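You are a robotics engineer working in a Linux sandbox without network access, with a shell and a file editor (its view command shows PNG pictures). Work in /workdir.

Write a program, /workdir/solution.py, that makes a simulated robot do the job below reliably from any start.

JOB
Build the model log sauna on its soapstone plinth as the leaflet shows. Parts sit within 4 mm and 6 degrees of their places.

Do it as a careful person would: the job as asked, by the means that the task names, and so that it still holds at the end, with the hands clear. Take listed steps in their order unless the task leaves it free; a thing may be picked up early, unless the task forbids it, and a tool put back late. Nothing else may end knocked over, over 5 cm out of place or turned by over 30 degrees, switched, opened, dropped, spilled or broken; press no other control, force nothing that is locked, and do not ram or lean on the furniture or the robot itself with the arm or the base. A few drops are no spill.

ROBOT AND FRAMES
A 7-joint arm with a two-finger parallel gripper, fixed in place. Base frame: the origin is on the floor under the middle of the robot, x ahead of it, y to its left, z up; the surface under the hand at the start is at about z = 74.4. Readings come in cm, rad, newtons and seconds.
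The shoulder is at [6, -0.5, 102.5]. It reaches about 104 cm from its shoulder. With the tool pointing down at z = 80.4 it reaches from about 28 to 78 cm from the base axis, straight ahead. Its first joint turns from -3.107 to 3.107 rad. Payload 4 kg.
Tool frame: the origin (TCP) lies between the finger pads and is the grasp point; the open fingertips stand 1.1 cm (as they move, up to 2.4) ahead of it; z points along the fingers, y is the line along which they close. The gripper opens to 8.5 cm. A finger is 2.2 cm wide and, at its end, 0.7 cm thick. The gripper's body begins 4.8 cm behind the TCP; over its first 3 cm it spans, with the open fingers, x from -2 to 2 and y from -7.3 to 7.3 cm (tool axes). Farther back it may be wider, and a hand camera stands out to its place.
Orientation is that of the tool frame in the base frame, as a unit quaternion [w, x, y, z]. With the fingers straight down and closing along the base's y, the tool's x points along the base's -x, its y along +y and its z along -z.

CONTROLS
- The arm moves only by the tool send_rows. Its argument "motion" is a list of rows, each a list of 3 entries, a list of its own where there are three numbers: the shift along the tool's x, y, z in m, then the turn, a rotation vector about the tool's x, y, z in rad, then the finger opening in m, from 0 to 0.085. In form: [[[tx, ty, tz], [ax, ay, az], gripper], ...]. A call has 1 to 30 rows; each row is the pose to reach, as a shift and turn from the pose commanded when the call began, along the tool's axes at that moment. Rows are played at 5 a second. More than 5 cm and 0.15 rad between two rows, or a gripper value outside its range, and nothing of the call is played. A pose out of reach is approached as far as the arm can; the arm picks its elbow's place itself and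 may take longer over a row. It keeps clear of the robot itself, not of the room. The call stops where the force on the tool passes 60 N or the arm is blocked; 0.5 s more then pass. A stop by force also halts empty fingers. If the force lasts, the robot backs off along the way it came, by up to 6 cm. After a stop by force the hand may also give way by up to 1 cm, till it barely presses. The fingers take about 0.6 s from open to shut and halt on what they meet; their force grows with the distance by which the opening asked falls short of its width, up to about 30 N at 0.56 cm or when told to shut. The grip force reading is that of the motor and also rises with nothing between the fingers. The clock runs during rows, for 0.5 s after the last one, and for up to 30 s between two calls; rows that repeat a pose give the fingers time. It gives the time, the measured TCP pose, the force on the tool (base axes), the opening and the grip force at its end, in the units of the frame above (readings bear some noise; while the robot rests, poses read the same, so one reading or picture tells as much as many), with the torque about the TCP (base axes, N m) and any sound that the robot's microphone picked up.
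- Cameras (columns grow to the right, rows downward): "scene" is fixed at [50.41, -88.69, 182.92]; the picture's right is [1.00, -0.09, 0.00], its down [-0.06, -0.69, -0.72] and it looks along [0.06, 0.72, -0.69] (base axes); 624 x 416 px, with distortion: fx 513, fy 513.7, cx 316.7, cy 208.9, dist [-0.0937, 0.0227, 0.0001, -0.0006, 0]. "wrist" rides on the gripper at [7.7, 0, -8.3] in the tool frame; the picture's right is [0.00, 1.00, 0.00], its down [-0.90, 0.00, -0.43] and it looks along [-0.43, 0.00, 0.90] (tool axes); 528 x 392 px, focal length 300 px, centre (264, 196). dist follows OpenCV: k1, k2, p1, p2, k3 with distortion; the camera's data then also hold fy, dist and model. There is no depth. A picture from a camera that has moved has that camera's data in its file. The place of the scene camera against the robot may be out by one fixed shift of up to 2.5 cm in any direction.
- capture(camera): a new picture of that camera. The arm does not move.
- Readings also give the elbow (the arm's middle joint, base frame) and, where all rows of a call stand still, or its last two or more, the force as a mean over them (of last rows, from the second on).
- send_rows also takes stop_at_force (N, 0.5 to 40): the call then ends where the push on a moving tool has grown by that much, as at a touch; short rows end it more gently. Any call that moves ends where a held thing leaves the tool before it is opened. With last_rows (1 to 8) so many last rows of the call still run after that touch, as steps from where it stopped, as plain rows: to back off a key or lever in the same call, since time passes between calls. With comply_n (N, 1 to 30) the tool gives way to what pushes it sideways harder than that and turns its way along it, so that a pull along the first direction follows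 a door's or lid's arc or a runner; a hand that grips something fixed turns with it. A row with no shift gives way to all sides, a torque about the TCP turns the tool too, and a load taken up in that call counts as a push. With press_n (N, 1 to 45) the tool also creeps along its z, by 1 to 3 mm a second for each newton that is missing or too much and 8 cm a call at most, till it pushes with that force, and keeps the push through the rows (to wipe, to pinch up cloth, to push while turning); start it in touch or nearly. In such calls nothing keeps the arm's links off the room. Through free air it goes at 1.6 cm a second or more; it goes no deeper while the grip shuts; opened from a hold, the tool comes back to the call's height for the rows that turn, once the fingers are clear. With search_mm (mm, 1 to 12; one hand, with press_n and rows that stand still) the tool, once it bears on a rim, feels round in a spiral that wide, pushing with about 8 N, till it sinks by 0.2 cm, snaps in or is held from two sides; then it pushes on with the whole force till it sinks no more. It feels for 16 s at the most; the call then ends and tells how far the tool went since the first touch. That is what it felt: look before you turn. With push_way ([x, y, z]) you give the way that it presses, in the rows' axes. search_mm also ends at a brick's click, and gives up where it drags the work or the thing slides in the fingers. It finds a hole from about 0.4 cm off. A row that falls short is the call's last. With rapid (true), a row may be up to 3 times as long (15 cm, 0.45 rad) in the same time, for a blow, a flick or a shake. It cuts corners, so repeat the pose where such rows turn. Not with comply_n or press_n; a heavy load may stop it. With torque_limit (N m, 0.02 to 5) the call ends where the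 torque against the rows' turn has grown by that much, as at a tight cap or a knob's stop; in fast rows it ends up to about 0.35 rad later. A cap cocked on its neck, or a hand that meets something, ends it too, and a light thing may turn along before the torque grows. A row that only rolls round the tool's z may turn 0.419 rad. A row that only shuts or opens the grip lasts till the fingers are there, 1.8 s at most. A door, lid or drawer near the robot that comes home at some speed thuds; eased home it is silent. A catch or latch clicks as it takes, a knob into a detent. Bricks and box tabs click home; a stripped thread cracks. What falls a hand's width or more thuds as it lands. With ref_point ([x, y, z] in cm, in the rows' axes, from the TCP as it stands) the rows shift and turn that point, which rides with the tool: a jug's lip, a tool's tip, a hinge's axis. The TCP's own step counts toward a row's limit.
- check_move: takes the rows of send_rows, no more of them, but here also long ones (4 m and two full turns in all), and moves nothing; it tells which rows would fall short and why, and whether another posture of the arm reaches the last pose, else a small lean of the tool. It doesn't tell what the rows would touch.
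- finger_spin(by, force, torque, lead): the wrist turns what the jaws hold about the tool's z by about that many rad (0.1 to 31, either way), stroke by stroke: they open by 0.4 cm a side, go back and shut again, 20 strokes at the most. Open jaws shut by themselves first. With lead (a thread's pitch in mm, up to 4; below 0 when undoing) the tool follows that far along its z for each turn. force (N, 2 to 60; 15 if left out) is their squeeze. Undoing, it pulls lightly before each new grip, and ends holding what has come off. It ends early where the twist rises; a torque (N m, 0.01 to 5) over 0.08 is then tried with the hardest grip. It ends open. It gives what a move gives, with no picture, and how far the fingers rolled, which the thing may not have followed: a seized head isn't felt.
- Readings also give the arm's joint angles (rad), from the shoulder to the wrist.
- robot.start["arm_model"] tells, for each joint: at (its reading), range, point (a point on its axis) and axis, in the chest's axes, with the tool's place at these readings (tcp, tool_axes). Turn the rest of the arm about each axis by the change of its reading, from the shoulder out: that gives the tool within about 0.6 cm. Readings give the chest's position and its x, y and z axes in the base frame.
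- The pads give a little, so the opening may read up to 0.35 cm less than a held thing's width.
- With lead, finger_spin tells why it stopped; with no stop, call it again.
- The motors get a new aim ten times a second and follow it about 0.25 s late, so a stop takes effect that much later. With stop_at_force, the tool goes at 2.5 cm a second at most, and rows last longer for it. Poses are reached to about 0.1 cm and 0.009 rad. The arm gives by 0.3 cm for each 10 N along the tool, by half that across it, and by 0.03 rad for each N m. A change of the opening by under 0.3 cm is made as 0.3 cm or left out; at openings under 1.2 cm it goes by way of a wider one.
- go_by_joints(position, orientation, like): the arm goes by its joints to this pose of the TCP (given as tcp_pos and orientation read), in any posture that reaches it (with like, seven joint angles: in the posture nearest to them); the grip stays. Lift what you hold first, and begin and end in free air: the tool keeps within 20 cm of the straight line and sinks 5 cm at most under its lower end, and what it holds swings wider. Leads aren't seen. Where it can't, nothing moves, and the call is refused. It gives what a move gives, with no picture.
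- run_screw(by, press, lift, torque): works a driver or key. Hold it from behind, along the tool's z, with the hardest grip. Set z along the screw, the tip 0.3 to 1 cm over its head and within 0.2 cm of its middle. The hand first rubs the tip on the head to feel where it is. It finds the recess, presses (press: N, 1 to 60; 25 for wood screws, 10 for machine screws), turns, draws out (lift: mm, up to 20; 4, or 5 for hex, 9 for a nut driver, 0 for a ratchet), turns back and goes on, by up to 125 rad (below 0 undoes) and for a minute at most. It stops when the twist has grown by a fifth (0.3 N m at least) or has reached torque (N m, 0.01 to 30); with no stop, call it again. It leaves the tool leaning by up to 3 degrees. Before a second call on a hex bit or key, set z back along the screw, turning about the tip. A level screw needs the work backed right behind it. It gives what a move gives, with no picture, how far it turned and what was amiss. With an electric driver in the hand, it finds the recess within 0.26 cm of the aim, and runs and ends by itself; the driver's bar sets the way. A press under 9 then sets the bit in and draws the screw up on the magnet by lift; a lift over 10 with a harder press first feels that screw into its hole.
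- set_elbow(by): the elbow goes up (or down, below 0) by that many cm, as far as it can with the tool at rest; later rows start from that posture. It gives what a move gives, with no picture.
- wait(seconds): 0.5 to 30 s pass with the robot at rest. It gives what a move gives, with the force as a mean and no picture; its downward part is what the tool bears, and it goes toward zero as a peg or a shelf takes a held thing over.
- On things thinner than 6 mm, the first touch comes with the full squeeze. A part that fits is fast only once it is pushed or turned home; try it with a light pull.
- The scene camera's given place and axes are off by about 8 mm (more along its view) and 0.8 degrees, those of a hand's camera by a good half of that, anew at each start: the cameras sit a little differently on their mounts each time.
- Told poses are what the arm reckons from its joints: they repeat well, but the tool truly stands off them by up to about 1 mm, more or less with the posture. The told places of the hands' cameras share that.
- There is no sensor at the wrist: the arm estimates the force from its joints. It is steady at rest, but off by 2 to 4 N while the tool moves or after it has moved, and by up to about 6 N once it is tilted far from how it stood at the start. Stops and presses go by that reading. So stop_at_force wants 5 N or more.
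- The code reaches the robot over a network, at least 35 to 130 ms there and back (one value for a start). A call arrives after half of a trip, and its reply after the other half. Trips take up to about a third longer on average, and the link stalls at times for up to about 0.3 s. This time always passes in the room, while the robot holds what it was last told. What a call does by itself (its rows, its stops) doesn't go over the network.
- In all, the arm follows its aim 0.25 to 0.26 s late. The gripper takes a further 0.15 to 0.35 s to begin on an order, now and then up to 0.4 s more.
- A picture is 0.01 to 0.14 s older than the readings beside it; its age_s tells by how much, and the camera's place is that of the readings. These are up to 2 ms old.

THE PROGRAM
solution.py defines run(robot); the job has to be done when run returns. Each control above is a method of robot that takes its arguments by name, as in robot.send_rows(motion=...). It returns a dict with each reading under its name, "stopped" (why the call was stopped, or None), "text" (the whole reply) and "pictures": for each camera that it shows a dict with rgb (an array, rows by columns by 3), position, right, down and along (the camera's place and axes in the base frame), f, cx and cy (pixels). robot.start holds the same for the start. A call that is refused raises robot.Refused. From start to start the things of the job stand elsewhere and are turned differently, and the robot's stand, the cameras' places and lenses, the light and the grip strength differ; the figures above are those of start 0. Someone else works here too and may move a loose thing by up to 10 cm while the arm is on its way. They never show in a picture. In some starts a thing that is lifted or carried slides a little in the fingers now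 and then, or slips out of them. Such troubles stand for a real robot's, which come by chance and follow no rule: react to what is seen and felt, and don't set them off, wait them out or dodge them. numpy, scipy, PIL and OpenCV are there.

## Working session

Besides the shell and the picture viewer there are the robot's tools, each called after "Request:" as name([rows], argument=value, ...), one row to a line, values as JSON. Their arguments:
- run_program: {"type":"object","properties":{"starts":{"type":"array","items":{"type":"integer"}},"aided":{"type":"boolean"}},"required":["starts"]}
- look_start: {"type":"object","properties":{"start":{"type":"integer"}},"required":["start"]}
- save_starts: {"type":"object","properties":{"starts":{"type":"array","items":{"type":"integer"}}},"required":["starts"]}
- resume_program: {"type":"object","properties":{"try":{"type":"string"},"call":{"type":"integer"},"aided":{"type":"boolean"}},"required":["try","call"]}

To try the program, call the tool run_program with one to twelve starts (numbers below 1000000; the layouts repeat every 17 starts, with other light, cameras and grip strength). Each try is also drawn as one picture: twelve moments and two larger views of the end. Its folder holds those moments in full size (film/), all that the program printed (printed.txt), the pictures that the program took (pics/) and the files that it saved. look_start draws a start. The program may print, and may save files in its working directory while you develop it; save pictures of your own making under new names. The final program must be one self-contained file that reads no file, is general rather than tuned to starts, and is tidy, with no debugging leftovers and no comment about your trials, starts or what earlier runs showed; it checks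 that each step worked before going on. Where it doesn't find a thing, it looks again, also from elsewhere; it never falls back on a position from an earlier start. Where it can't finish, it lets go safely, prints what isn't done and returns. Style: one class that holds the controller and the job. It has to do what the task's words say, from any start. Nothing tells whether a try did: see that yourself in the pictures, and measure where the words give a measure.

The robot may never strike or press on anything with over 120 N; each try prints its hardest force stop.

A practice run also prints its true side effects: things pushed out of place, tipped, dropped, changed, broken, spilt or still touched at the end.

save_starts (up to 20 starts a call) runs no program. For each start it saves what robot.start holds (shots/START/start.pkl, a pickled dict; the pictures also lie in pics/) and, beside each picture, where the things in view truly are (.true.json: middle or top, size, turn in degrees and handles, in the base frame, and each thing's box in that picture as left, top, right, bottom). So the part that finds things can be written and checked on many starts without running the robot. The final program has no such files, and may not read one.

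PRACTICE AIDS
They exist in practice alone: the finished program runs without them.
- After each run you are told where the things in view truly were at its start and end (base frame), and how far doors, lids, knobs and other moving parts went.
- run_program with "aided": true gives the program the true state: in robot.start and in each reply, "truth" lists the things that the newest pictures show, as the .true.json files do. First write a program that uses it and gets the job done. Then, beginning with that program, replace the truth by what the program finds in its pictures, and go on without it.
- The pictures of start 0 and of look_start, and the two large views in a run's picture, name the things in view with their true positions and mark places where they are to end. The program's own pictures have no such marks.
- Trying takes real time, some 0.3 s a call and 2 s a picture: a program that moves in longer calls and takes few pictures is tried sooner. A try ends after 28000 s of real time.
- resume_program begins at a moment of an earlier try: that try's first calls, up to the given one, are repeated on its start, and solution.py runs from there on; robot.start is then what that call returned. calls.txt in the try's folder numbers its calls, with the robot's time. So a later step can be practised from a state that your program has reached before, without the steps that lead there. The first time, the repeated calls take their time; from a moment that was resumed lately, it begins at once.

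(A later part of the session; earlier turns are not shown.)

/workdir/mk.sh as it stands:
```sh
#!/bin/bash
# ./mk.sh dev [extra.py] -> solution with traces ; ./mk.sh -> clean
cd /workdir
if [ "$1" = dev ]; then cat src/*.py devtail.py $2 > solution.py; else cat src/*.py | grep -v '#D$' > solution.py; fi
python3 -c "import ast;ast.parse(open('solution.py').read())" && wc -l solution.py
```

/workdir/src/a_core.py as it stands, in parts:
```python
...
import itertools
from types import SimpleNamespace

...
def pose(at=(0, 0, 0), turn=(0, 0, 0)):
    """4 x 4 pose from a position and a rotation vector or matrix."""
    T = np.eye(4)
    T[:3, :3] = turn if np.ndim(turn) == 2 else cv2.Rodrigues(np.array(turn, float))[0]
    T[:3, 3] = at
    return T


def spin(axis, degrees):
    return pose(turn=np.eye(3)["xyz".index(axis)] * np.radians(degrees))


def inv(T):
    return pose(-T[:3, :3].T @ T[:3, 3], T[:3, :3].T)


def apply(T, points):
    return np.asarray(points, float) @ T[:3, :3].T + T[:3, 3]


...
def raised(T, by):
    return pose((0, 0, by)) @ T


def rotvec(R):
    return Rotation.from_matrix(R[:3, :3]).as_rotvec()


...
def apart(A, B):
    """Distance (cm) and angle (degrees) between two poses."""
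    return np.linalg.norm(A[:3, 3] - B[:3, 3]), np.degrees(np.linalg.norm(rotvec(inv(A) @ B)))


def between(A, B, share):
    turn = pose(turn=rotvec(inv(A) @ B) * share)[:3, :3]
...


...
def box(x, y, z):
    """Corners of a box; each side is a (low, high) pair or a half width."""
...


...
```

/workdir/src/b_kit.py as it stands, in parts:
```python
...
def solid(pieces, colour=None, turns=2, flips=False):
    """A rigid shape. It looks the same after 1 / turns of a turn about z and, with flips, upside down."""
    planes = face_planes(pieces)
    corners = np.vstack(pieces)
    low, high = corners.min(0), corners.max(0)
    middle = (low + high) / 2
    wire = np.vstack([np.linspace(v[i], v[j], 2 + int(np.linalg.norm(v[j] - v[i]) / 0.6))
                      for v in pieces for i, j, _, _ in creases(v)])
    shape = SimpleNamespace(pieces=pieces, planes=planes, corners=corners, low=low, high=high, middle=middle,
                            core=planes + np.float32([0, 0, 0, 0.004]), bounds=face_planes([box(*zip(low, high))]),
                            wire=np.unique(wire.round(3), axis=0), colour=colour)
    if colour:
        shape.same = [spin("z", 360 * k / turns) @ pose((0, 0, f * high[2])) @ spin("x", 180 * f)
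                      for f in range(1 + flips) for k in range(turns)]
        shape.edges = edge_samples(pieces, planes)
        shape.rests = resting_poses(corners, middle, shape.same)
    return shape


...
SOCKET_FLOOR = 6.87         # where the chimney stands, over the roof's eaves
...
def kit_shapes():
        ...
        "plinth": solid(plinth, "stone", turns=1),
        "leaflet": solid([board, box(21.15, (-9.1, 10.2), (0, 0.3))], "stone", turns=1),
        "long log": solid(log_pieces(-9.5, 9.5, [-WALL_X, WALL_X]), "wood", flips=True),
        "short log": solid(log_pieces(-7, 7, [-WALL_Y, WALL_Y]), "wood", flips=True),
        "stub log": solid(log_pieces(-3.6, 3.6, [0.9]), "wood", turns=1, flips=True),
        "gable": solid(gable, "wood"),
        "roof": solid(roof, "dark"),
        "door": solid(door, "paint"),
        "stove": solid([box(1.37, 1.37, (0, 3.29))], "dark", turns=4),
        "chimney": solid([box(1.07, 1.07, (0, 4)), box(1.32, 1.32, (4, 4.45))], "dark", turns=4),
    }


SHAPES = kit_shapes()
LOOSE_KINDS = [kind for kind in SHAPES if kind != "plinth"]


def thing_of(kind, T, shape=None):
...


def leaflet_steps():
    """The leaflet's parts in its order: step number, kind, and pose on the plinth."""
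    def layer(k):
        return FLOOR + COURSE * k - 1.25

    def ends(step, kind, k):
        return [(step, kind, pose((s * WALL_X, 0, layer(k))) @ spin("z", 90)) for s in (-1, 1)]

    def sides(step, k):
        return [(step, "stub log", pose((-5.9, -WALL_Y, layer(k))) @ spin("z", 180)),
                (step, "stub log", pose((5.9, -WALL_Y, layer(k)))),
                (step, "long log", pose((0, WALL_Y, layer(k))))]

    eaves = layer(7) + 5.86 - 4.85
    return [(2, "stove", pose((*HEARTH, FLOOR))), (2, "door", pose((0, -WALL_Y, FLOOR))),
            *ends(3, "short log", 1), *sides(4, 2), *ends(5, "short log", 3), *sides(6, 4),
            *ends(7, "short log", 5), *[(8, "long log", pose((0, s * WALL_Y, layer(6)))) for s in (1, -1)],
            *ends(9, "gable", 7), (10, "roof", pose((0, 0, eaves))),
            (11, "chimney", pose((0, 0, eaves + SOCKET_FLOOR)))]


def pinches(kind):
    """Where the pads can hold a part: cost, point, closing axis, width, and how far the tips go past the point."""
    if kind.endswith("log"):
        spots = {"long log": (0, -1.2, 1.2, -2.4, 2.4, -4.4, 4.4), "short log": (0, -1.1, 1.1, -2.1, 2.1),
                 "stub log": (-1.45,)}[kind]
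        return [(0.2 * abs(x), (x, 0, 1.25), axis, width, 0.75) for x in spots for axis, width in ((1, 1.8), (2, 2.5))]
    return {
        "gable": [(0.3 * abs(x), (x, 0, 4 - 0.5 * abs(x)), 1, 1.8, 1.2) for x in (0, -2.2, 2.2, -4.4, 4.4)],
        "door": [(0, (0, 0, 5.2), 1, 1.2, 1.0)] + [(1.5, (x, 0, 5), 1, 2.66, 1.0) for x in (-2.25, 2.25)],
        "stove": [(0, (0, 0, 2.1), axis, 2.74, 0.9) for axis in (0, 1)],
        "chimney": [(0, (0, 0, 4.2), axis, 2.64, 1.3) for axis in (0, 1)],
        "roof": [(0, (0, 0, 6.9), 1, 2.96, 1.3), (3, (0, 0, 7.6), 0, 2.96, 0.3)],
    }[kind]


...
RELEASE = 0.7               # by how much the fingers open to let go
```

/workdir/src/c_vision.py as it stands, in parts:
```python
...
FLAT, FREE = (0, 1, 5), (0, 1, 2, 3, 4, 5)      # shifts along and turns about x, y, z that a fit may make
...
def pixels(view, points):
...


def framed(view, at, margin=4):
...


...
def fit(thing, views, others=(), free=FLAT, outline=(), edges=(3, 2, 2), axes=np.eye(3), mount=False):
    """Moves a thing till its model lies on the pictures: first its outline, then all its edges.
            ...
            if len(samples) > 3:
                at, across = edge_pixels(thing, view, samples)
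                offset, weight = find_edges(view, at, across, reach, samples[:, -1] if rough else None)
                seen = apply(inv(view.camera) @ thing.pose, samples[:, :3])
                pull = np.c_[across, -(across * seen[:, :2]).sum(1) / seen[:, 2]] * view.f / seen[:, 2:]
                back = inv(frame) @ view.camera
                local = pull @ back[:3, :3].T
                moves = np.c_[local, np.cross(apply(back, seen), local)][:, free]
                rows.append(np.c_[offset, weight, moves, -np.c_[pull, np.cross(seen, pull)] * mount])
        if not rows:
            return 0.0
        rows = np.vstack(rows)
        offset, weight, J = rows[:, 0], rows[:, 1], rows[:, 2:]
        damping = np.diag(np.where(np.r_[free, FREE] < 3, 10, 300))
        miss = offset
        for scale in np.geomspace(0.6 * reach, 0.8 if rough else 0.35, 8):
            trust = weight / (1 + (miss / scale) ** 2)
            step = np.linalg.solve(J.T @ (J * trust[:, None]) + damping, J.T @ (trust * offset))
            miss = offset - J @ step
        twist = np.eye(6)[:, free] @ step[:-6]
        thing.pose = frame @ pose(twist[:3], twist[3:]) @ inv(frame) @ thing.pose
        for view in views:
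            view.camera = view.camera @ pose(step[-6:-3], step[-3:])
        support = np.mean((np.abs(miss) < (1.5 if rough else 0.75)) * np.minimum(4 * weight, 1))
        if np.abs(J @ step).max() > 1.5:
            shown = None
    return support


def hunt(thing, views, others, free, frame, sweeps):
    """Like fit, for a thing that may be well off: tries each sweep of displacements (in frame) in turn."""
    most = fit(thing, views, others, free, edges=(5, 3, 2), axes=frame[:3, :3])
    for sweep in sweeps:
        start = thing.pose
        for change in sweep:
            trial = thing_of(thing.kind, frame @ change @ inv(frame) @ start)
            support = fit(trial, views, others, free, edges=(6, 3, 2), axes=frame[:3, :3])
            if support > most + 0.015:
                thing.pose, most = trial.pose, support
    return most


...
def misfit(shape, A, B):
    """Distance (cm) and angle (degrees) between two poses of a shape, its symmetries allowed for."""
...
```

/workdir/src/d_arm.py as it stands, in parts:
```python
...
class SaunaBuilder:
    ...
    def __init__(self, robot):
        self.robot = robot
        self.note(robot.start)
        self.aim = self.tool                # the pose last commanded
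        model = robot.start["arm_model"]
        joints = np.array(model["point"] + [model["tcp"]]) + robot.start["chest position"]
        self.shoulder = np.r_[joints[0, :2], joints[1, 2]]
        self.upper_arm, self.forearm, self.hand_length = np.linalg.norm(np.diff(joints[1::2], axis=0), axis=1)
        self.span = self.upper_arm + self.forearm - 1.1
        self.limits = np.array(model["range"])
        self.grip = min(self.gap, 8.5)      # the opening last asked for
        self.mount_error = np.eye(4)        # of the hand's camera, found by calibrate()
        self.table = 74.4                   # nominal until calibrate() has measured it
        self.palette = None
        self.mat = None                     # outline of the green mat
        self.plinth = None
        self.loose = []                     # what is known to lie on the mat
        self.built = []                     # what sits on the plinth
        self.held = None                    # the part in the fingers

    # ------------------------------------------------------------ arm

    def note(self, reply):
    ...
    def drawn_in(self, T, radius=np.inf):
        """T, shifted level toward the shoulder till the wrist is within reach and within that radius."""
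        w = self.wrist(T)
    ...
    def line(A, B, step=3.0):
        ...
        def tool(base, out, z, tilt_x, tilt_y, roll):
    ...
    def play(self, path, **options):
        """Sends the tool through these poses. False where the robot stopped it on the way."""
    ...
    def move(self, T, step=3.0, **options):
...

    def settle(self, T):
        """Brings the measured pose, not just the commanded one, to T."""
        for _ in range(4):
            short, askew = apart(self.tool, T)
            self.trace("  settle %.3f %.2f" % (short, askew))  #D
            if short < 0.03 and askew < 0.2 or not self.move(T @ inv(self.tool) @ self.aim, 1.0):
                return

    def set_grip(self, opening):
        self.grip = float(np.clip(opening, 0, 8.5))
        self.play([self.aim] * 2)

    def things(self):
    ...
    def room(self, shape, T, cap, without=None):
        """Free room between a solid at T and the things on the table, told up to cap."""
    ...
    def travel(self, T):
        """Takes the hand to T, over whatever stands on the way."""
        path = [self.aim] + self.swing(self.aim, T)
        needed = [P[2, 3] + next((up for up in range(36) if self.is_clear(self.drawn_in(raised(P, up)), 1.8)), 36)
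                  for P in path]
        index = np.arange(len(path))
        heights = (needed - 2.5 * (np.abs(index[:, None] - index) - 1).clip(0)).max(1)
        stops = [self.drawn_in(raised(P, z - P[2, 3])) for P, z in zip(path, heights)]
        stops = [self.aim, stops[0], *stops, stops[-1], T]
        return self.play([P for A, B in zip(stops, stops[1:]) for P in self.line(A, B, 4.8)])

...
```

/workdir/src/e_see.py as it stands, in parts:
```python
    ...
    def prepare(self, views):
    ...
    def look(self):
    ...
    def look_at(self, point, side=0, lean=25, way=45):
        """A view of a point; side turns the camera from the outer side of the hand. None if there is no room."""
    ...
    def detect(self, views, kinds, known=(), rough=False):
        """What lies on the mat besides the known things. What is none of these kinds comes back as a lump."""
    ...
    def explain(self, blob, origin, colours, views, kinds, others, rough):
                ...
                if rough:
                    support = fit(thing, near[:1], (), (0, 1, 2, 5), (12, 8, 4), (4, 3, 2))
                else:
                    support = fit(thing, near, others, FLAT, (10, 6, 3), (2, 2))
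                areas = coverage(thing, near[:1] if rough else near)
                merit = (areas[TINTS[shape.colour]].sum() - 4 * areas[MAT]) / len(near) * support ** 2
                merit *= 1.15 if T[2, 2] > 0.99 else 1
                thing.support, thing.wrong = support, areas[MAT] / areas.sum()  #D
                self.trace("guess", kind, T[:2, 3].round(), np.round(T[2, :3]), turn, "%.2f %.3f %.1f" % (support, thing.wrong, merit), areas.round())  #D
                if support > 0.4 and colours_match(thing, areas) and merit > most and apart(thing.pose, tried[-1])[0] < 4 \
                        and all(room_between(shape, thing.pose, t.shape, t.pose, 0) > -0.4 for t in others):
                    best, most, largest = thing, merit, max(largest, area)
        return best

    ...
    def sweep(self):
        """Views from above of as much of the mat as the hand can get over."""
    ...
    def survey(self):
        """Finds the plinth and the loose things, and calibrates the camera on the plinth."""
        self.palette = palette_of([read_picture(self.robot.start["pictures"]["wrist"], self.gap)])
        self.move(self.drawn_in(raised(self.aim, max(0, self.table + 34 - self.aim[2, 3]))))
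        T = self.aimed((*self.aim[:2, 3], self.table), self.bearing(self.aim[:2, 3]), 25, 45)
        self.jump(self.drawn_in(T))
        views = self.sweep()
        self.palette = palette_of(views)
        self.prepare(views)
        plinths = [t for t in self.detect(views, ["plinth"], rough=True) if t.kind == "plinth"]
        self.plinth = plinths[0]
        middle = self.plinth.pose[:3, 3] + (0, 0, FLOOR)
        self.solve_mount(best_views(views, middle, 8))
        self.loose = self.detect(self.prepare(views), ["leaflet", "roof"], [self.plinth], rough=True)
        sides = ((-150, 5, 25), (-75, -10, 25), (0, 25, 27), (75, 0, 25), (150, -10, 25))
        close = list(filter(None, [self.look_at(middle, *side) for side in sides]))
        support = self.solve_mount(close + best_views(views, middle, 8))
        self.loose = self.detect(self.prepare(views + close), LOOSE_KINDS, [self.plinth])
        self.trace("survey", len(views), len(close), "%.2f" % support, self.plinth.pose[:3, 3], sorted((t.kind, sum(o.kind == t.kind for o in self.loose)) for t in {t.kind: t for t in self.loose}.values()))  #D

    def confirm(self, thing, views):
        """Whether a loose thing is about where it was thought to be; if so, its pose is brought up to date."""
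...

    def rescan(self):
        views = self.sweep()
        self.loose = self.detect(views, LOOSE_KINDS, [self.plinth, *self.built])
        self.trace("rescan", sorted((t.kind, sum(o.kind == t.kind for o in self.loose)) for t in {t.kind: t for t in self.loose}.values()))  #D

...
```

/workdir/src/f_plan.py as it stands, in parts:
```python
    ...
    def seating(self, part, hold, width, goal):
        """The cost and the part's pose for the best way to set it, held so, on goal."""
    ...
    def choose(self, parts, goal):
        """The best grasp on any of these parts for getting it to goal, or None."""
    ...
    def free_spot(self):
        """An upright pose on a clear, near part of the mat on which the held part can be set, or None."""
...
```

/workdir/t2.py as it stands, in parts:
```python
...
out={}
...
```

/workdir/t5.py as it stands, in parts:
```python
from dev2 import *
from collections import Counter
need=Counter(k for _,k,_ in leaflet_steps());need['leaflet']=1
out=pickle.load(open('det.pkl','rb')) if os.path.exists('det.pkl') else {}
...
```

View /workdir/v/m.png

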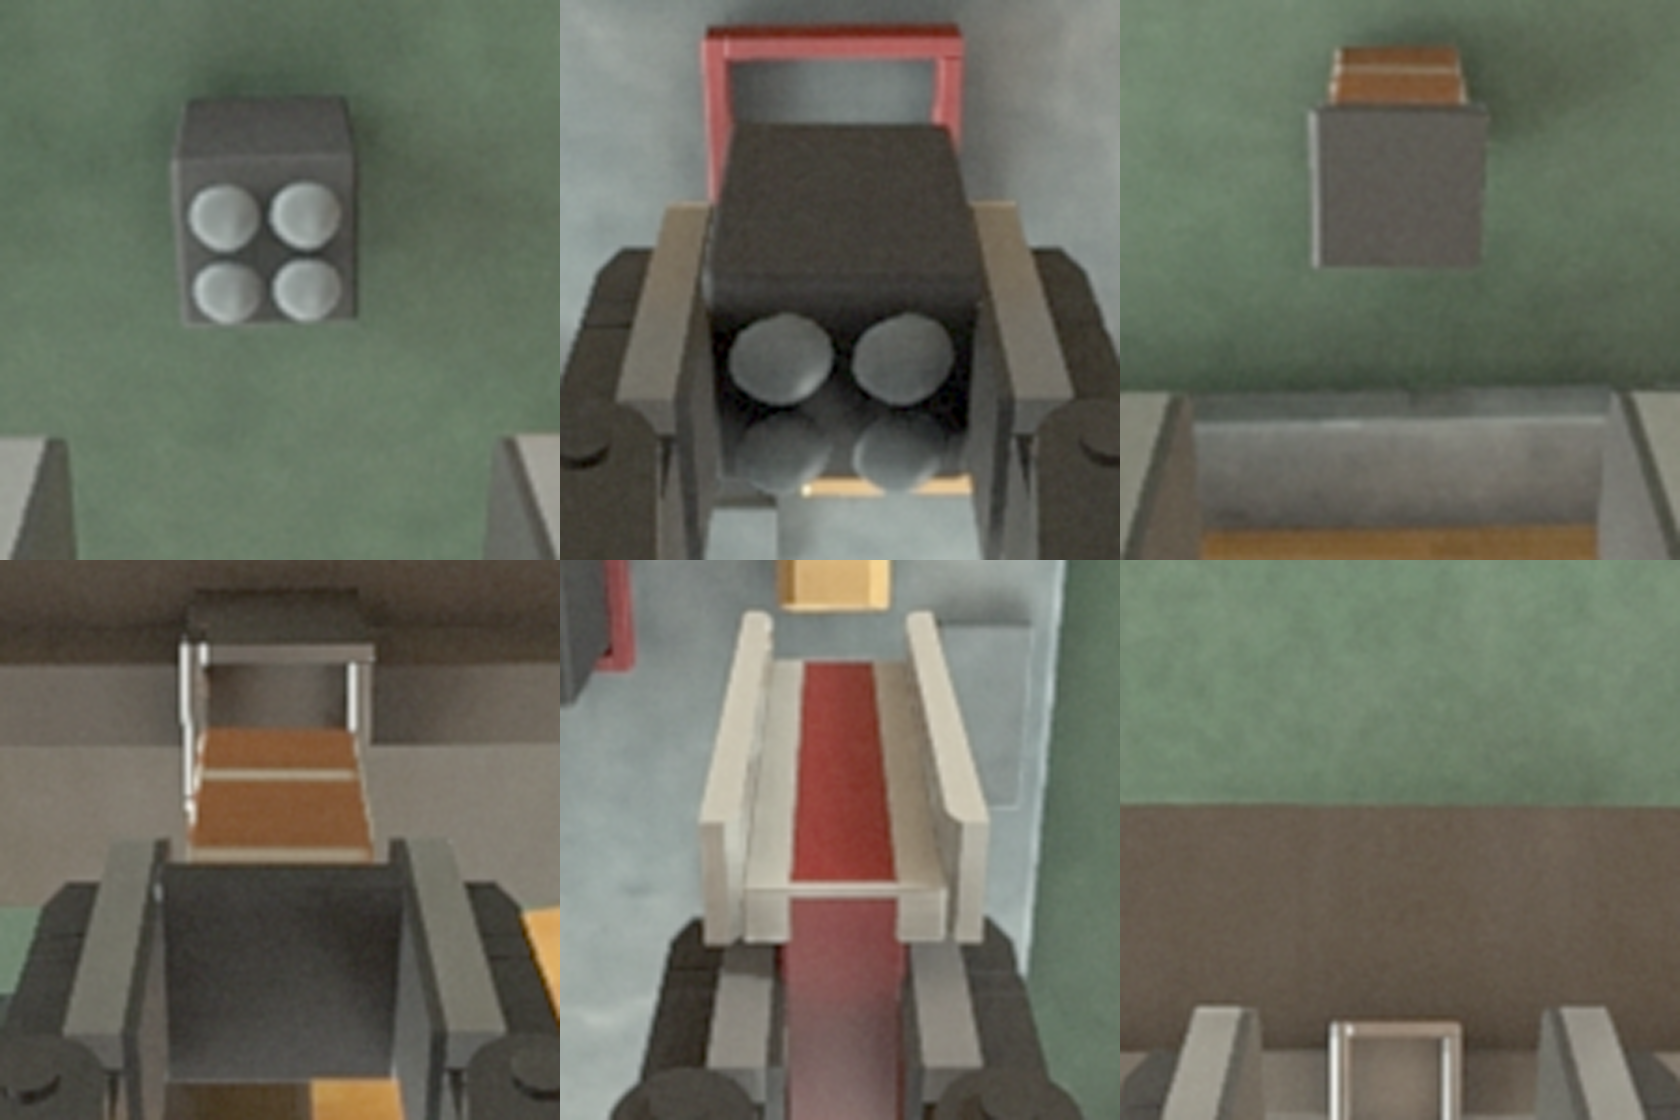

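```bash
cd /workdir && python3 - <<'E'
s=open('src/c_vision.py').read()
s=s.replace("rows.append(np.c_[offset, weight, moves,","rows.append(np.c_[offset, weight, np.abs(samples[:, 3]) > 0.7, moves,")
s=s.replace("offset, weight, J = rows[:, 0], rows[:, 1], rows[:, 2:]","offset, weight, lengthwise, J = rows[:, 0], rows[:, 1], rows[:, 2] > 0, rows[:, 3:]")
s=s.replace('''        support = np.mean((np.abs(miss) < (1.5 if rough else 0.75)) * np.minimum(4 * weight, 1))
''','''        borne_out = (np.abs(miss) < (1.5 if rough else 0.75)) * np.minimum(4 * weight, 1)
        support = np.mean([borne_out[group].sum() / (group.sum() + 2) for group in (lengthwise, ~lengthwise)])
''')
s=s.replace('''    most = fit(thing, views, others, free, edges=(5, 3, 2), axes=frame[:3, :3])
    for sweep''','''    most = first = fit(thing, views, others, free, edges=(4, 3, 2), axes=frame[:3, :3])
    for sweep''').replace("if support > most + 0.015:","if support > max(most, first + 0.08):")
open('src/c_vision.py','w').write(s)

s=open('src/b_kit.py').read()
s=s.replace("box(1.37, 1.37, (0, 3.29))","box(1.38, 1.38, (0, 3.29))").replace("axis, 2.74, 0.9)","axis, 2.8, 0.9)").replace("axis, 2.64, 1.3)","axis, 2.7, 1.3)")
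s=s.replace("box(1.07, 1.07, (0, 4)), box(1.32, 1.32, (4, 4.45))","box(1.08, 1.08, (0, 4)), box(1.33, 1.33, (4, 4.45))")
open('src/b_kit.py','w').write(s)

s=open('src/d_arm.py').read()
old=s[s.index("    def settle(self"):s.index("    def set_grip")]
new='''    def settle(self, T):
        """Goes to T and rests there; a miss that stays is taken out of the commanded pose."""
        for _ in range(4):
            if not self.play(self.line(self.aim, T, 1.0) + [T] * 3):
                return
            short, askew = apart(self.tool, T)
            self.trace("  settle %.3f %.2f" % (short, askew))  #D
            if short < 0.065 and askew < 0.4:
                return
            self.aim = between(self.aim, self.tool, 0.7)

'''
s=s.replace(old,new).replace("stops[-1], T]\n","stops[-1], T, T, T]\n")
s=s.replace("        self.held = None                    # the part in the fingers\n","""        self.held = None                    # the part in the fingers
        self.hold = self.width = None       # its pose in the tool frame and its width between the pads
        self.first_sight = None             # how it looked there when it was gripped
""")
open('src/d_arm.py','w').write(s)

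s=open('src/e_see.py').read()
s=s[:s.index("    def rescan(self")]+'''    def take_stock(self, views=None):
        """Lists what lies on the mat, with closer looks at whatever doesn't agree with the kit."""
        views = views or self.sweep()
        due = Counter(kind for _, kind, _ in leaflet_steps()[len(self.built):]) + Counter(["leaflet"])
        for sides in ((-50, 50), (0, 140), ()):
            self.loose = self.detect(views, list(due), [self.plinth, *self.built])
            seen = Counter(t.kind for t in self.loose)
            self.trace("stock", len(views), "miss", dict(due - seen), "extra", dict(seen - due), [(t.kind, t.pose[:3, 3], t.pose[2, :3]) for t in self.loose if t.kind == "lump" or not upright(t)])  #D
            doubtful = [t for t in self.loose if t.kind in seen - due and due - seen or not upright(t)]
            if not doubtful:
                return
            for thing, side in itertools.product(doubtful[:7], sides):
                views += filter(None, [self.look_at(apply(thing.pose, thing.shape.middle), side, 5, 27)])

    def fit_held(self, view, hold, sweeps=()):
        part = thing_of(self.held.kind, view.tool @ hold)
        support = hunt(part, [view], (), (0, 1, 2, 4, 5), view.tool @ pose((0, 0, 1.4)), sweeps)
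        return inv(view.tool) @ part.pose, support

    def check_hold(self, view):
        """Follows the held part where it has slid or swung in the fingers. False if it can't be made out."""
        before, at_first = self.first_sight
        now, support = self.fit_held(view, before)
        if support < 0.88 * at_first:
            slides = [pose((x, 0, 0)) for x in np.arange(-1.5, 1.6, 0.3)]
            sags = [pose((0, 0, z)) @ spin("y", a) for z in (0, 0.6) for a in (-14, -7, 0, 7, 14)]
            now, support = self.fit_held(view, before, [slides, sags, slides[3:-3]])
        corners = [pixels(view, apply(view.tool @ hold, self.held.shape.corners)) for hold in (before, now)]
        moved = np.linalg.norm(corners[0] - corners[1], axis=1)[framed(view, corners[0])]
        self.trace("  hold %.2f/%.2f" % (support, at_first), "px %.1f" % np.percentile(moved, 80), apply(now @ inv(before), (0, 0, 1.4)) - (0, 0, 1.4), np.degrees(rotvec(now @ inv(before))), self.gap)  #D
        known = support > 0.65 * at_first
        if known and np.percentile(moved, 80) > 1.3:
            self.trace("SLID")  #D
            self.hold = now @ inv(before) @ self.hold
            self.first_sight = now, at_first
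        self.held.pose = view.tool @ self.hold
        return known
'''
s=s.replace("        self.loose = self.detect(self.prepare(views + close), LOOSE_KINDS, [self.plinth])\n","")
a=s.index('        self.trace("survey"');e=s.index("\n",a)
s=s[:a]+'        self.trace("survey", len(views), len(close), "%.2f" % support, self.plinth.pose[:3, 3])  #D\n        self.take_stock(self.prepare(views + close))'+s[e:]
a=s.index('                self.trace("guess"');s=s[:a]+'                if getattr(self, "verbose", 0): '+s[a:].lstrip()
open('src/e_see.py','w').write(s)
s=open('src/a_core.py').read()
s=s.replace("from types import","from collections import Counter\nfrom types import")
open('src/a_core.py','w').write(s)
s=open('src/b_kit.py').read()
s=s.replace('LOOSE_KINDS = [kind for kind in SHAPES if kind != "plinth"]\n','')
s=s.replace('''def leaflet_steps''','''def upright(thing):
    return any((thing.pose @ same)[2, 2] > 0.9 for same in thing.shape.same)


def leaflet_steps''')
s=s.replace('''                            wire=np.unique(wire.round(3), axis=0), colour=colour)
    if colour:
        shape.same = [spin("z", 360 * k / turns) @ pose((0, 0, f * high[2])) @ spin("x", 180 * f)
                      for f in range(1 + flips) for k in range(turns)]
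''','''                            wire=np.unique(wire.round(3), axis=0), colour=colour)
    shape.same = [spin("z", 360 * k / turns) @ pose((0, 0, f * high[2])) @ spin("x", 180 * f)
                  for f in range(1 + flips) for k in range(turns)]
    if colour:
''')
open('src/b_kit.py','w').write(s)
E
cat > src/g_job.py <<'E'

    # ------------------------------------------------------------ handling

    def holding(self):
        if self.held and self.gap < self.width - 0.6:
            self.trace("LOST", self.held.kind, self.tool[:3, 3], self.gap)  #D
            self.held = None
        return self.held is not None

    def rise(self, by):
        T = self.drawn_in(raised(self.aim, by))
        self.play(self.line(self.aim, T, 1.5) + [T])

    def take(self, grasp):
        """Looks at a part from close by, grips it and lifts it."""
        part, before = grasp.part, grasp.part.pose
        self.grip = grasp.opening
        over = self.drawn_in(raised(pose(-4 * grasp.tool[:3, 2]) @ grasp.tool, 9 if part.kind == "roof" else 5))
        if not self.travel(over) or not self.confirm(part, [self.look()]):
            return False
        T = part.pose @ inv(before) @ grasp.tool
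        above = self.drawn_in(pose(-3.5 * grasp.way_in) @ T)
        if not (self.move(above, 2.0) and self.play(self.line(above, T, 1.0) + [T], stop_at_force=8)):
            self.move(over)
            return False
        self.trace("  at", (inv(T) @ self.tool)[:3, 3], "%.1f" % apart(T, self.tool)[1], np.array(self.reply["joint angles"]))  #D
        self.set_grip(grasp.width - 1.1)
        self.trace("  gap", self.gap, self.reply["grip_force"], self.reply["wrist_force"])  #D
        if abs(self.gap - grasp.width) > 0.55:
            self.set_grip(grasp.opening)
            self.move(above)
            return False
        self.loose.remove(part)
        self.held, self.width = part, grasp.width
        view = self.look()
        part.pose = T @ grasp.hold
        support = fit(part, [view], self.things(), FLAT, edges=(8, 5, 3, 2))
        self.hold = inv(view.tool) @ part.pose
        self.first_sight = self.fit_held(view, self.hold)
        self.trace("  gripped %.2f %.2f" % (support, self.first_sight[1]), apply(self.hold @ inv(grasp.hold), (0, 0, 1.4)) - (0, 0, 1.4), np.degrees(rotvec(self.hold @ inv(grasp.hold))))  #D
        self.rise(4.5)
        return self.holding()

    def set_down(self, target, nudges):
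        """Lowers the held part to target and lets go; where it catches on something, the next nudge is tried."""
        part = self.held
        target = target @ self.seating(part, self.hold, self.width, target)[1]
        entry = next(up for up in np.arange(0.6, 40, 0.15) if self.room(part.shape, raised(target, up), 0.3) >= 0.3)
        lead_in = pose((0.2 * (part.kind == "stub log"), 0, 0))     # keeps a stub off the top of the door's jamb
        self.travel(raised(target @ inv(self.hold), entry + 1.6))
        for nudge in nudges:
            if not self.holding() or not self.check_hold(self.look()):
                return False
            goal = pose(self.aim[:3, :2] @ nudge * (1, 1, 0)) @ target
            T = goal @ inv(self.hold)
            self.settle(raised(goal @ lead_in @ inv(self.hold), entry))
            bend = raised(self.aim, -min(0.9, entry / 2))
            free = self.play(self.line(self.aim, bend, 0.25) + self.line(bend, T, 0.4) + [T], stop_at_force=7)
            self.trace("  down", free, self.tool[:3, 3] - T[:3, 3], "%.2f" % apart(T, self.tool)[1], self.reply["wrist_force"])  #D
            if not self.holding():
                return False
            self.check_hold(self.look())
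            high = np.abs(apply(part.pose, part.shape.corners) - apply(target, part.shape.corners))[:, 2].max()
            self.trace("  seat %.2f" % high, (inv(target) @ part.pose)[:3, 3])  #D
            if high < 0.33:
                self.let_go()
                return True
            self.rise(T[2, 3] + entry + 1 - self.aim[2, 3])
        return False

    def let_go(self):
        self.set_grip(self.width + RELEASE)
        self.held = None
        self.move(raised(self.aim, 3), 1.0)
        self.rise(6)

    def sits(self, part, target):
        """Whether the part just let go of is seen at its place."""
        part.pose = target
        support = fit(part, [self.look()], self.things(), FLAT, edges=(5, 3, 2, 2))
        off, askew = misfit(part.shape, part.pose, target)
        self.trace("  placed", part.kind, "%.2f %.2f %.1f" % (support, off, askew))  #D
        return support > 0.45 and off < 0.3 and askew < 5

    def add(self, kind, seat):
        """One go at putting a part of this kind on its seat."""
        target = self.built[-1].pose @ pose((0, 0, SOCKET_FLOOR)) if kind == "chimney" else self.plinth.pose @ seat
        grasp = self.choose([t for t in self.loose if t.kind == kind], target)
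        if grasp and self.take(grasp):
            part = self.held
            if grasp.cost < 2 and self.seating(part, self.hold, self.width, target)[1] is not None \
                    and self.set_down(target, NUDGES) and self.sits(part, target):
                part.pose = part.pose if kind == "roof" else target
                self.built.append(part)
                return True
            if self.holding():
                spot = self.free_spot()
                self.trace("  park", spot[:3, 3])  #D
                if self.set_down(spot, NUDGES[:3]) and self.sits(part, spot):
                    self.loose.append(part)
                    return False
        if self.holding(): raise RuntimeError("still holding")  #D
        self.grip = 8.5
        self.take_stock()
        return False

    def build(self):
        self.survey()
        for step, kind, seat in leaflet_steps():
            if not any(self.add(kind, seat) for _ in range(3)):
                print(f"Not done: the {kind} of step {step} and all that follows it.")
                return
        self.rise(10)
E
cat >> src/b_kit.py <<'E'
NUDGES = 0.13 * np.array([(0, 0), (1, 0), (-1, 0), (0, 1), (0, -1), (1.6, 0.7), (-1.6, -0.7)])
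E
python3 t2.py > /dev/null; python3 t5.py | cut -c1-150; ./mk.sh dev
```

```text
102 miss {} extra {} tipped [] err 0.13 minsup 0.72 long log wrong 0.013 stove [] 11s
103 miss {} extra {} tipped [] err 0.13 minsup 0.61 stub log wrong 0.029 stove [] 12s
104 miss {} extra {} tipped [] err 0.11 minsup 0.64 stub log wrong 0.023 stove [] 12s
105 miss {} extra {} tipped [] err 0.16 minsup 0.58 stove wrong 0.021 stove [] 13s
106 miss {} extra {} tipped [] err 0.10 minsup 0.63 stove wrong 0.027 stove [] 11s
107 miss {} extra {} tipped [] err 0.10 minsup 0.76 stove wrong 0.017 stove [] 10s
108 miss {} extra {} tipped [] err 0.11 minsup 0.71 short log wrong 0.029 stove [] 11s
109 miss {} extra {} tipped [] err 0.10 minsup 0.74 short log wrong 0.023 stove [] 12s
110 miss {} extra {} tipped [] err 0.20 minsup 0.75 short log wrong 0.009 stove [] 11s
111 miss {} extra {} tipped [] err 0.06 minsup 0.74 stove wrong 0.019 stove [] 11s
112 miss {} extra {} tipped [] err 0.11 minsup 0.79 stove wrong 0.013 stove [] 10s
113 miss {} extra {} tipped [] err 0.13 minsup 0.73 long log wrong 0.020 leaflet [] 10s
114 miss {} extra {} tipped [] err 0.15 minsup 0.75 short log wrong 0.019 stove [] 10s
115 miss {'short log': 1} extra {'gable': 1} tipped [] err 20.87 minsup 0.49 gable wrong 0.030 stove [] 11s
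116 miss {} extra {} tipped [] err 0.14 minsup 0.53 short log wrong 0.013 stove [] 12s
117 miss {} extra {} tipped [] err 0.13 minsup 0.49 stub log wrong 0.004 stove [] 11s
118 miss {} extra {} tipped [] err 0.17 minsup 0.63 short log wrong 0.042 stove [] 12s
1164 solution.py
```

Request:
run_program(starts=[102,103,105,110])

```text
start 102: the program ran to its end; ended at 979 s after 573 calls; force stops 0; side effects: none; picture: runs/010_start102/film.png
truly, at the start (base frame, cm): soapstone plinth middle [55.6, 7.4, 75.7], turned -51.0 degrees; short log middle [21.9, 27.5, 75.6], turned -43.0 degrees; short log middle [33.1, 15.6, 75.6], turned -53.0 degrees; short log middle [23.3, 31.6, 75.6], turned -41.0 degrees; short log middle [40.1, 20.8, 75.6], turned -34.0 degrees; short log middle [30.2, 33.1, 75.6], turned -50.0 degrees; short log middle [62.0, 34.6, 75.6], turned -51.0 degrees; long log middle [35.3, 36.6, 75.6], turned -48.0 degrees; long log middle [35.4, 42.2, 75.6], turned -44.0 degrees; long log middle [41.2, 42.4, 75.6], turned -39.0 degrees; long log middle [42.6, 47.5, 75.6], turned -42.0 degrees; stub log middle [59.1, 30.4, 75.6], turned -34.0 degrees; stub log middle [47.2, 59.6, 75.6], turned -138.0 degrees; stub log middle [55.7, 50.0, 75.6], turned -14.0 degrees; stub log middle [66.8, 22.1, 75.6], turned 33.0 degrees; log gable middle [93.1, -23.2, 77.3], turned -108.0 degrees
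truly, at the end (base frame, cm): soapstone plinth middle [55.6, 7.4, 75.7], turned -51.0 degrees; short log middle [60.0, 2.3, 82.2], turned 39.0 degrees; short log middle [51.5, 12.9, 77.1], turned -142.0 degrees; short log middle [60.0, 2.2, 79.6], turned -142.0 degrees; short log middle [60.0, 2.3, 77.1], turned 38.0 degrees; long log middle [59.3, 10.4, 83.5], turned -51.0 degrees; long log middle [52.3, 4.8, 83.5], turned -51.0 degrees; long log middle [59.3, 10.4, 80.9], turned -51.0 degrees; long log middle [59.3, 10.4, 78.3], turned -52.0 degrees; stub log middle [55.9, 0.2, 78.3], turned -52.0 degrees; stub log middle [55.9, 0.1, 80.9], turned -51.0 degrees; log gable middle [60.1, 2.2, 86.5], turned 39.0 degrees; red model door middle [52.2, 4.8, 79.0], turned -51.0 degrees; dark model roof middle [55.9, 7.5, 88.4], turned 128.0 degrees; model chimney middle [55.9, 7.4, 93.6], turned -141.0 degrees
built 20 calls 573 real 905 cpu 57 lost 0

start 103: the program ran to its end; ended at 581 s after 356 calls; force stops 0; side effects: long log is still touched; picture: runs/010_start103/film.png
truly, at the start (base frame, cm): soapstone plinth middle [52.6, 31.8, 74.7], turned -136.0 degrees; short log middle [9.5, 55.8, 74.6], turned -44.0 degrees; short log middle [35.6, 36.6, 74.6], turned 37.0 degrees; short log middle [14.2, 59.2, 74.6], turned -46.0 degrees; short log middle [23.5, 41.0, 74.6], turned -27.0 degrees; short log middle [19.7, 60.4, 74.6], turned -49.0 degrees; short log middle [30.3, 45.5, 74.6], turned -51.0 degrees; long log middle [26.2, 60.6, 74.6], turned -56.0 degrees; long log middle [35.2, 59.0, 74.6], turned -47.0 degrees; long log middle [42.1, 62.0, 74.6], turned -52.0 degrees; long log middle [52.1, 81.7, 74.6], turned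 -15.0 degrees; stub log middle [39.5, 20.1, 74.6], turned 56.0 degrees; stub log middle [45.6, 47.4, 74.6], turned 106.0 degrees; stub log middle [53.6, 54.0, 74.6], turned -140.0 degrees; stub log middle [55.5, 50.4, 74.6], turned 44.0 degrees; log gable middle [59.1, 12.7, 76.3], turned -47.0 degrees
truly, at the end (base frame, cm): soapstone plinth middle [52.6, 31.8, 74.7], turned -136.0 degrees; short log middle [9.5, 55.8, 74.6], turned -44.0 degrees; short log middle [47.9, 26.9, 76.0], turned -45.0 degrees; short log middle [47.9, 26.9, 78.6], turned -45.0 degrees; short log middle [57.6, 36.4, 76.0], turned -46.0 degrees; short log middle [19.7, 60.4, 74.6], turned -49.0 degrees; short log middle [57.7, 36.5, 78.6], turned -45.0 degrees; long log middle [61.2, 33.8, 82.4], turned -136.0 degrees; long log middle [35.2, 59.0, 74.6], turned -47.0 degrees; long log middle [56.0, 28.5, 77.3], turned -135.0 degrees; long log middle [52.1, 81.7, 74.6], turned -15.0 degrees; stub log middle [45.4, 30.7, 77.3], turned -135.0 degrees; stub log middle [53.9, 39.1, 77.3], turned 45.0 degrees; stub log middle [45.4, 30.8, 79.9], turned -135.0 degrees; stub log middle [53.9, 39.1, 79.9], turned 44.0 degrees; log gable middle [59.1, 12.7, 76.3], turned -47.0 degrees
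f.add(kind, seat) for _ in range(3)):
           ~~~^^^^^^^^^^^^^^^^^^^^^^^^^^^^^^^^^^^^^^^^
  File "solution.py", line 1121, in <genexpr>
    if not any(self.add(kind, seat) for _ in range(3)):
               ~~~~~~~~^^^^^^^^^^^^
  File "solution.py", line 1109, in add
    self.trace("  park", spot[:3, 3])  #D
                         ~~~~^^^^^^^
TypeError: 'NoneType' object is not subscriptable

built 11 calls 356 real 554 cpu 35 lost 0

start 105: the program ran to its end; ended at 787 s after 467 calls; force stops 0; side effects: model chimney on the floor; picture: runs/010_start105/film.png
truly, at the start (base frame, cm): soapstone plinth middle [49.8, 34.3, 75.3], turned -42.0 degrees; short log middle [11.0, 49.9, 75.3], turned -53.0 degrees; short log middle [24.9, 35.5, 75.3], turned -16.0 degrees; short log middle [12.7, 56.5, 75.3], turned -42.0 degrees; short log middle [26.6, 43.3, 75.3], turned -47.0 degrees; short log middle [14.3, 60.4, 75.3], turned -45.0 degrees; short log middle [39.6, 50.3, 75.3], turned -4.0 degrees; long log middle [22.7, 60.2, 75.3], turned -37.0 degrees; long log middle [26.0, 63.4, 75.3], turned -43.0 degrees; long log middle [33.7, 80.1, 75.3], turned -34.0 degrees; long log middle [35.6, 66.3, 75.3], turned -42.0 degrees; stub log middle [51.0, 53.6, 75.3], turned -13.0 degrees; stub log middle [36.8, 28.9, 75.3], turned -51.0 degrees; stub log middle [26.2, 68.4, 75.3], turned -39.0 degrees; stub log middle [65.0, 42.5, 75.3], turned -86.0 degrees; log gable middle [71.1, -1.2, 76.9], turned -18.0 degrees
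truly, at the end (base frame, cm): soapstone plinth middle [49.8, 34.3, 75.3], turned -42.0 degrees; short log middle [45.0, 39.0, 79.3], turned 47.0 degrees; short log middle [55.0, 29.9, 79.3], turned 47.0 degrees; short log middle [55.0, 29.9, 81.8], turned 48.0 degrees; short log middle [45.0, 39.1, 76.7], turned 47.0 degrees; short log middle [45.0, 39.1, 81.8], turned 48.0 degrees; short log middle [55.0, 29.9, 76.7], turned -133.0 degrees; long log middle [53.1, 37.8, 80.5], turned -42.0 degrees; long log middle [53.1, 37.8, 83.1], turned -42.0 degrees; long log middle [47.0, 31.2, 83.1], turned -42.0 degrees; long log middle [53.0, 37.8, 78.0], turned 137.0 degrees; stub log middle [51.3, 27.3, 78.0], turned -43.0 degrees; stub log middle [51.4, 27.2, 80.5], turned -42.0 degrees; stub log middle [42.6, 35.2, 78.0], turned 137.0 degrees; log gable middle [55.1, 30.0, 86.1], turned -132.0 degrees; red model door middle [47.0, 31.2, 78.6], turned -42.0 degrees
built 20 calls 467 real 723 cpu 37 lost 0

start 110: the program ran to its end; ended at 1091 s after 391 calls; force stops 0; side effects: none; picture: runs/010_start110/film.png
truly, at the start (base frame, cm): soapstone plinth middle [55.6, 14.5, 75.3], turned -53.0 degrees; short log middle [19.4, 38.2, 75.2], turned -53.0 degrees; short log middle [36.1, 18.6, 75.2], turned 122.0 degrees; short log middle [19.5, 45.6, 75.2], turned 135.0 degrees; short log middle [38.2, 26.2, 75.2], turned 130.0 degrees; short log middle [28.0, 42.9, 75.2], turned -49.0 degrees; short log middle [63.5, 39.8, 75.2], turned -46.0 degrees; long log middle [35.4, 40.2, 75.2], turned -54.0 degrees; long log middle [31.3, 55.7, 75.2], turned -59.0 degrees; long log middle [41.7, 50.7, 75.2], turned -53.0 degrees; long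 log middle [46.8, 53.0, 75.2], turned -47.0 degrees; stub log middle [71.1, 25.9, 75.2], turned -30.0 degrees; stub log middle [66.9, 20.7, 75.2], turned 163.0 degrees; stub log middle [56.2, 38.4, 75.2], turned -17.0 degrees; stub log middle [52.2, 58.5, 75.2], turned 83.0 degrees; log gable middle [62.0, -7.7, 76.9], turned 151.0 degrees
truly, at the end (base frame, cm): soapstone plinth middle [55.6, 14.5, 75.3], turned -53.0 degrees; short log middle [19.4, 38.2, 75.2], turned -53.0 degrees; short log middle [36.1, 18.6, 75.2], turned 122.0 degrees; short log middle [19.5, 45.6, 75.2], turned 135.0 degrees; short log middle [38.2, 26.2, 75.2], turned 130.0 degrees; short log middle [28.0, 42.9, 75.2], turned -49.0 degrees; short log middle [63.5, 39.8, 75.2], turned -46.0 degrees; long log middle [35.4, 40.2, 75.2], turned -54.0 degrees; long log middle [31.3, 55.7, 75.2], turned -59.0 degrees; long log middle [41.7, 50.7, 75.2], turned -53.0 degrees; long log middle [46.8, 53.0, 75.2], turned -47.0 degrees; stub log middle [71.1, 25.9, 75.2], turned -30.0 degrees; stub log middle [66.9, 20.7, 75.2], turned 163.0 degrees; stub log middle [56.2, 38.4, 75.2], turned -17.0 degrees; stub log middle [52.2, 58.5, 75.2], turned 83.0 degrees; log gable middle [62.0, -7.7, 76.9], turned 151.0 degrees
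Not done: the stove of step 2 and all that follows it.
built 0 calls 391 real 831 cpu 147 lost 0
```

```bash
cd /workdir; for s in 102 103 105 110; do echo == $s; grep -E "stock|SLID|LOST|park|down False|survey" runs/010_start$s/trace.txt | cut -c1-170 | head -24; done; echo; tail -42 runs/010_start103/trace.txt | cut -c1-150 | head -24; tail -14 runs/010_start105/trace.txt | cut -c1-150
```

```text
== 102
  40 survey 14 5 0.80 [55.79  7.54 74.33]
  40 stock 19 miss {} extra {} []
  48   park [70.26 15.02 74.33]
  50 SLID
  55 SLID
  57 SLID
  61 SLID
  92 stock 14 miss {} extra {} []
 126 stock 14 miss {} extra {} []
 136 SLID
 154 SLID
 158   down False [0.05 0.02 0.63] 0.44 [-0.4, 1.8, -1.8]
 159 SLID
 161 SLID
 166   down False [0.04 0.11 0.82] 0.36 [1.4, -0.8, 2.1]
 167 SLID
 242   down False [-0.01 -0.08  0.58] 0.30 [-1.4, 0.6, 2.1]
 247   down False [0.06 0.01 0.58] 0.38 [0.4, 0.5, 1.3]
 451   park [ 70.79 -12.61  74.33]
 489 SLID
 508   down False [-0.03 -0.03  0.89] 0.29 [-0.6, 1.4, 3.3]
 513   down False [0.02 0.02 0.89] 0.07 [-1.5, 1.3, 2.4]
 520   down False [ 0.01 -0.03  0.89] 0.21 [-1.2, -1.3, 1.7]
 526   down False [-0.04  0.04  0.86] 0.07 [-0.2, 1.3, 2.4]
== 103
  40 survey 14 5 0.73 [52.67 31.63 73.23]
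  40 stock 19 miss {} extra {} []
  55 SLID
  69 SLID
  73   down False [-0.07  0.    1.05] 0.24 [-0.6, -1.1, -0.6]
  74 SLID
  76 SLID
  78   down False [ 0.   -0.07  1.22] 0.22 [-0.3, -1.0, 0.3]
  79 SLID
  81 SLID
  83   down False [-0.03  0.1   0.97] 0.38 [-0.9, 0.4, 0.2]
  84 SLID
  89   down False [-0.13  0.06  1.04] 0.22 [0.2, -0.5, 0.7]
  92 SLID
  96   down False [-0.03 -0.04  0.94] 0.20 [0.4, -0.2, 1.2]
 101   down False [0.07 0.03 1.2 ] 0.21 [-0.9, -0.2, 1.4]
 102 SLID
 104 SLID
 106   down False [0.01 0.09 0.88] 0.57 [0.0, 0.2, 1.0]
 108   park [55.64  5.94 73.23]
 128 SLID
 132   down False [-0.04 -0.01  0.72] 0.13 [-0.9, 0.2, -3.0]
 133 SLID
 140   down False [-0.06 -0.04  0.79] 0.59 [-1.5, -1.4, 1.1]
== 105
  40 survey 14 5 0.71 [50.06 34.49 74.05]
  40 stock 19 miss {} extra {} []
  56 SLID
  69 SLID
  73   down False [0.07 0.08 0.85] 0.33 [-2.4, -0.4, 1.8]
  74 SLID
  76 SLID
  79   down False [-0.05  0.04  1.06] 0.46 [-0.3, -0.6, -0.3]
  87   down False [0.13 0.01 0.95] 0.58 [-0.4, -1.6, -1.0]
  88 SLID
  90 SLID
  93   down False [-0.   -0.06  1.02] 0.20 [0.2, -1.2, -2.2]
  94 SLID
  96 SLID
 101 SLID
 187 SLID
 338   park [27.88 62.27 74.05]
 432   down False [ 0.01 -0.    0.87] 0.20 [-1.0, 0.6, -0.2]
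 437   down False [0.03 0.01 0.9 ] 0.24 [-1.2, 0.5, 0.1]
 442   down False [0.01 0.04 0.88] 0.24 [-0.1, 0.8, -0.5]
 449   down False [-0.04 -0.02  0.9 ] 0.40 [-1.2, 0.8, 1.0]
 455 SLID
 457 SLID
 462 SLID
== 110
  36 survey 16 1 0.34 [86.74 33.97 75.15]
  36 stock 17 miss {'short log': 1, 'gable': 2} extra {'door': 3, 'chimney': 1, 'lump': 8, 'stub log': 1, 'stove': 2} [('door', array([60.18, 25.25, 76.48]), array([0., 1
  64 stock 31 miss {'short log': 6, 'stub log': 2, 'long log': 1, 'gable': 2, 'roof': 1, 'chimney': 1} extra {'lump': 11} [('lump', array([89.6 , -5.99, 75.15]), array([0
  98 stock 44 miss {'stove': 1, 'door': 1, 'short log': 6, 'stub log': 2, 'long log': 4, 'gable': 2, 'roof': 1, 'chimney': 1} extra {'lump': 16} [('lump', array([89.64, -
 130 stock 16 miss {'short log': 3, 'long log': 4, 'gable': 1, 'chimney': 1} extra {'door': 1, 'lump': 14} [('door', array([59.9 , 20.73, 76.48]), array([0., 1., 0.])), (
 159 stock 30 miss {'stove': 1, 'door': 1, 'short log': 6, 'stub log': 3, 'long log': 4, 'gable': 2, 'roof': 1} extra {'lump': 14} [('lump', array([89.69, -6.33, 75.15]),
 194 stock 43 miss {'stove': 1, 'door': 1, 'short log': 6, 'stub log': 4, 'long log': 4, 'gable': 2, 'roof': 1} extra {'lump': 14} [('lump', array([89.36, -6.09, 75.15]),
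 226 stock 16 miss {'stub log': 1, 'long log': 1, 'gable': 2} extra {'chimney': 1, 'lump': 5, 'short log': 1} [('door', array([60.19, 25.27, 76.48]), array([0., 1., 0.]))
 255 stock 30 miss {'stove': 1, 'door': 1, 'short log': 6, 'stub log': 3, 'long log': 4, 'gable': 2, 'chimney': 1} extra {'lump': 15} [('lump', array([58.04, 14.2 , 75.15
 294 stock 44 miss {'stove': 1, 'door': 1, 'short log': 6, 'stub log': 4, 'long log': 4, 'gable': 2, 'chimney': 1} extra {'lump': 11} [('lump', array([57.63, 14.54, 75.15
 326 stock 16 miss {'short log': 4, 'stub log': 1, 'long log': 1, 'gable': 1} extra {'door': 1, 'chimney': 1, 'lump': 11} [('door', array([60.21, 25.28, 76.48]), array([0
 355 stock 30 miss {'stove': 1, 'door': 1, 'short log': 6, 'stub log': 4, 'long log': 4, 'gable': 2, 'roof': 1} extra {'lump': 16} [('lump', array([89.4 , -6.06, 75.15]),
 391 stock 43 miss {'stove': 1, 'door': 1, 'short log': 6, 'stub log': 4, 'long log': 4, 'gable': 2, 'roof': 1, 'chimney': 1} extra {'lump': 16} [('lump', array([89.42, -

 337 SLID
 338   settle 0.072 0.14
 339   settle 0.079 0.14
 340   settle 0.051 0.14
 341   play 0.42 0.1 time: 565.7 | tcp_pos: [55.01, 27.7, 81.41] | orientation: [0.027, 0.923, 0.378, -0.069] | wrist_force: [0.3, -0.5, 0.3] | moment
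 341   down False [-0.02 -0.06  0.42] 0.14 [0.3, -0.5, 0.3]
 342   hold 0.29/0.21 px 7.7 [0.19 0.01 0.01] [ 0.    0.59 -0.1 ] 1.8
 342 SLID
 342   seat 0.52 [0.13 0.13 0.41]
 344   hold 0.28/0.21 px 11.2 [ 0.25  0.01 -0.06] [ 0.   -0.1  -0.07] 1.8
 344 SLID
 345   settle 0.043 0.35
 346   play 0.39 0.4 time: 570.4 | tcp_pos: [55.01, 27.49, 81.42] | orientation: [0.027, 0.924, 0.374, -0.07] | wrist_force: [-0.5, -0.4, 0.8] | momen
 346   down False [0.02 0.04 0.39] 0.35 [-0.5, -0.4, 0.8]
 347   hold 0.35/0.21 px 2.5 [ 0.05  0.02 -0.07] [-0.   -0.33 -0.2 ] 1.8
 347 SLID
 347   seat 0.54 [ 0.3  -0.09  0.48]
 349   hold 0.26/0.21 px 1.1 [0.02 0.   0.  ] [-0.   -0.03 -0.02] 1.8
 350   settle 0.065 0.11
 351   settle 0.107 0.11
 352   settle 0.078 0.11
 353   settle 0.034 0.37
 354   play 0.45 0.4 time: 579.5 | tcp_pos: [54.46, 27.23, 81.42] | orientation: [0.028, 0.924, 0.374, -0.066] | wrist_force: [-0.9, 0.9, 1.2] | momen
 354   down False [-0.04 -0.02  0.45] 0.37 [-0.9, 0.9, 1.2]
 454   down True [ 0.02 -0.01 -0.02] 0.13 [-1.1, -1.2, 0.2]
 455   hold 0.53/0.46 px 48.5 [1.7  0.13 0.62] [ -0.11 -20.58  -0.59] 2.69
 455 SLID
 455   seat 1.14 [-0.37  0.01 -0.39]
 457   hold 0.68/0.46 px 20.1 [-0.95 -0.18  2.69] [  0.35 -14.65   0.82] 2.69
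 457 SLID
 458   settle 0.070 0.44
 459   settle 0.069 0.31
 460   settle 0.040 0.21
 461   down True [0.05 0.   0.02] 0.26 [-1.2, -1.3, -0.3]
 462   hold 0.50/0.46 px 1.3 [-0.16  0.05  0.2 ] [-0.    0.45 -0.22] 2.69
 462 SLID
 462   seat 0.22 [-0.33  0.16 -0.21]
 466   placed chimney 0.88 0.24 1.4
```

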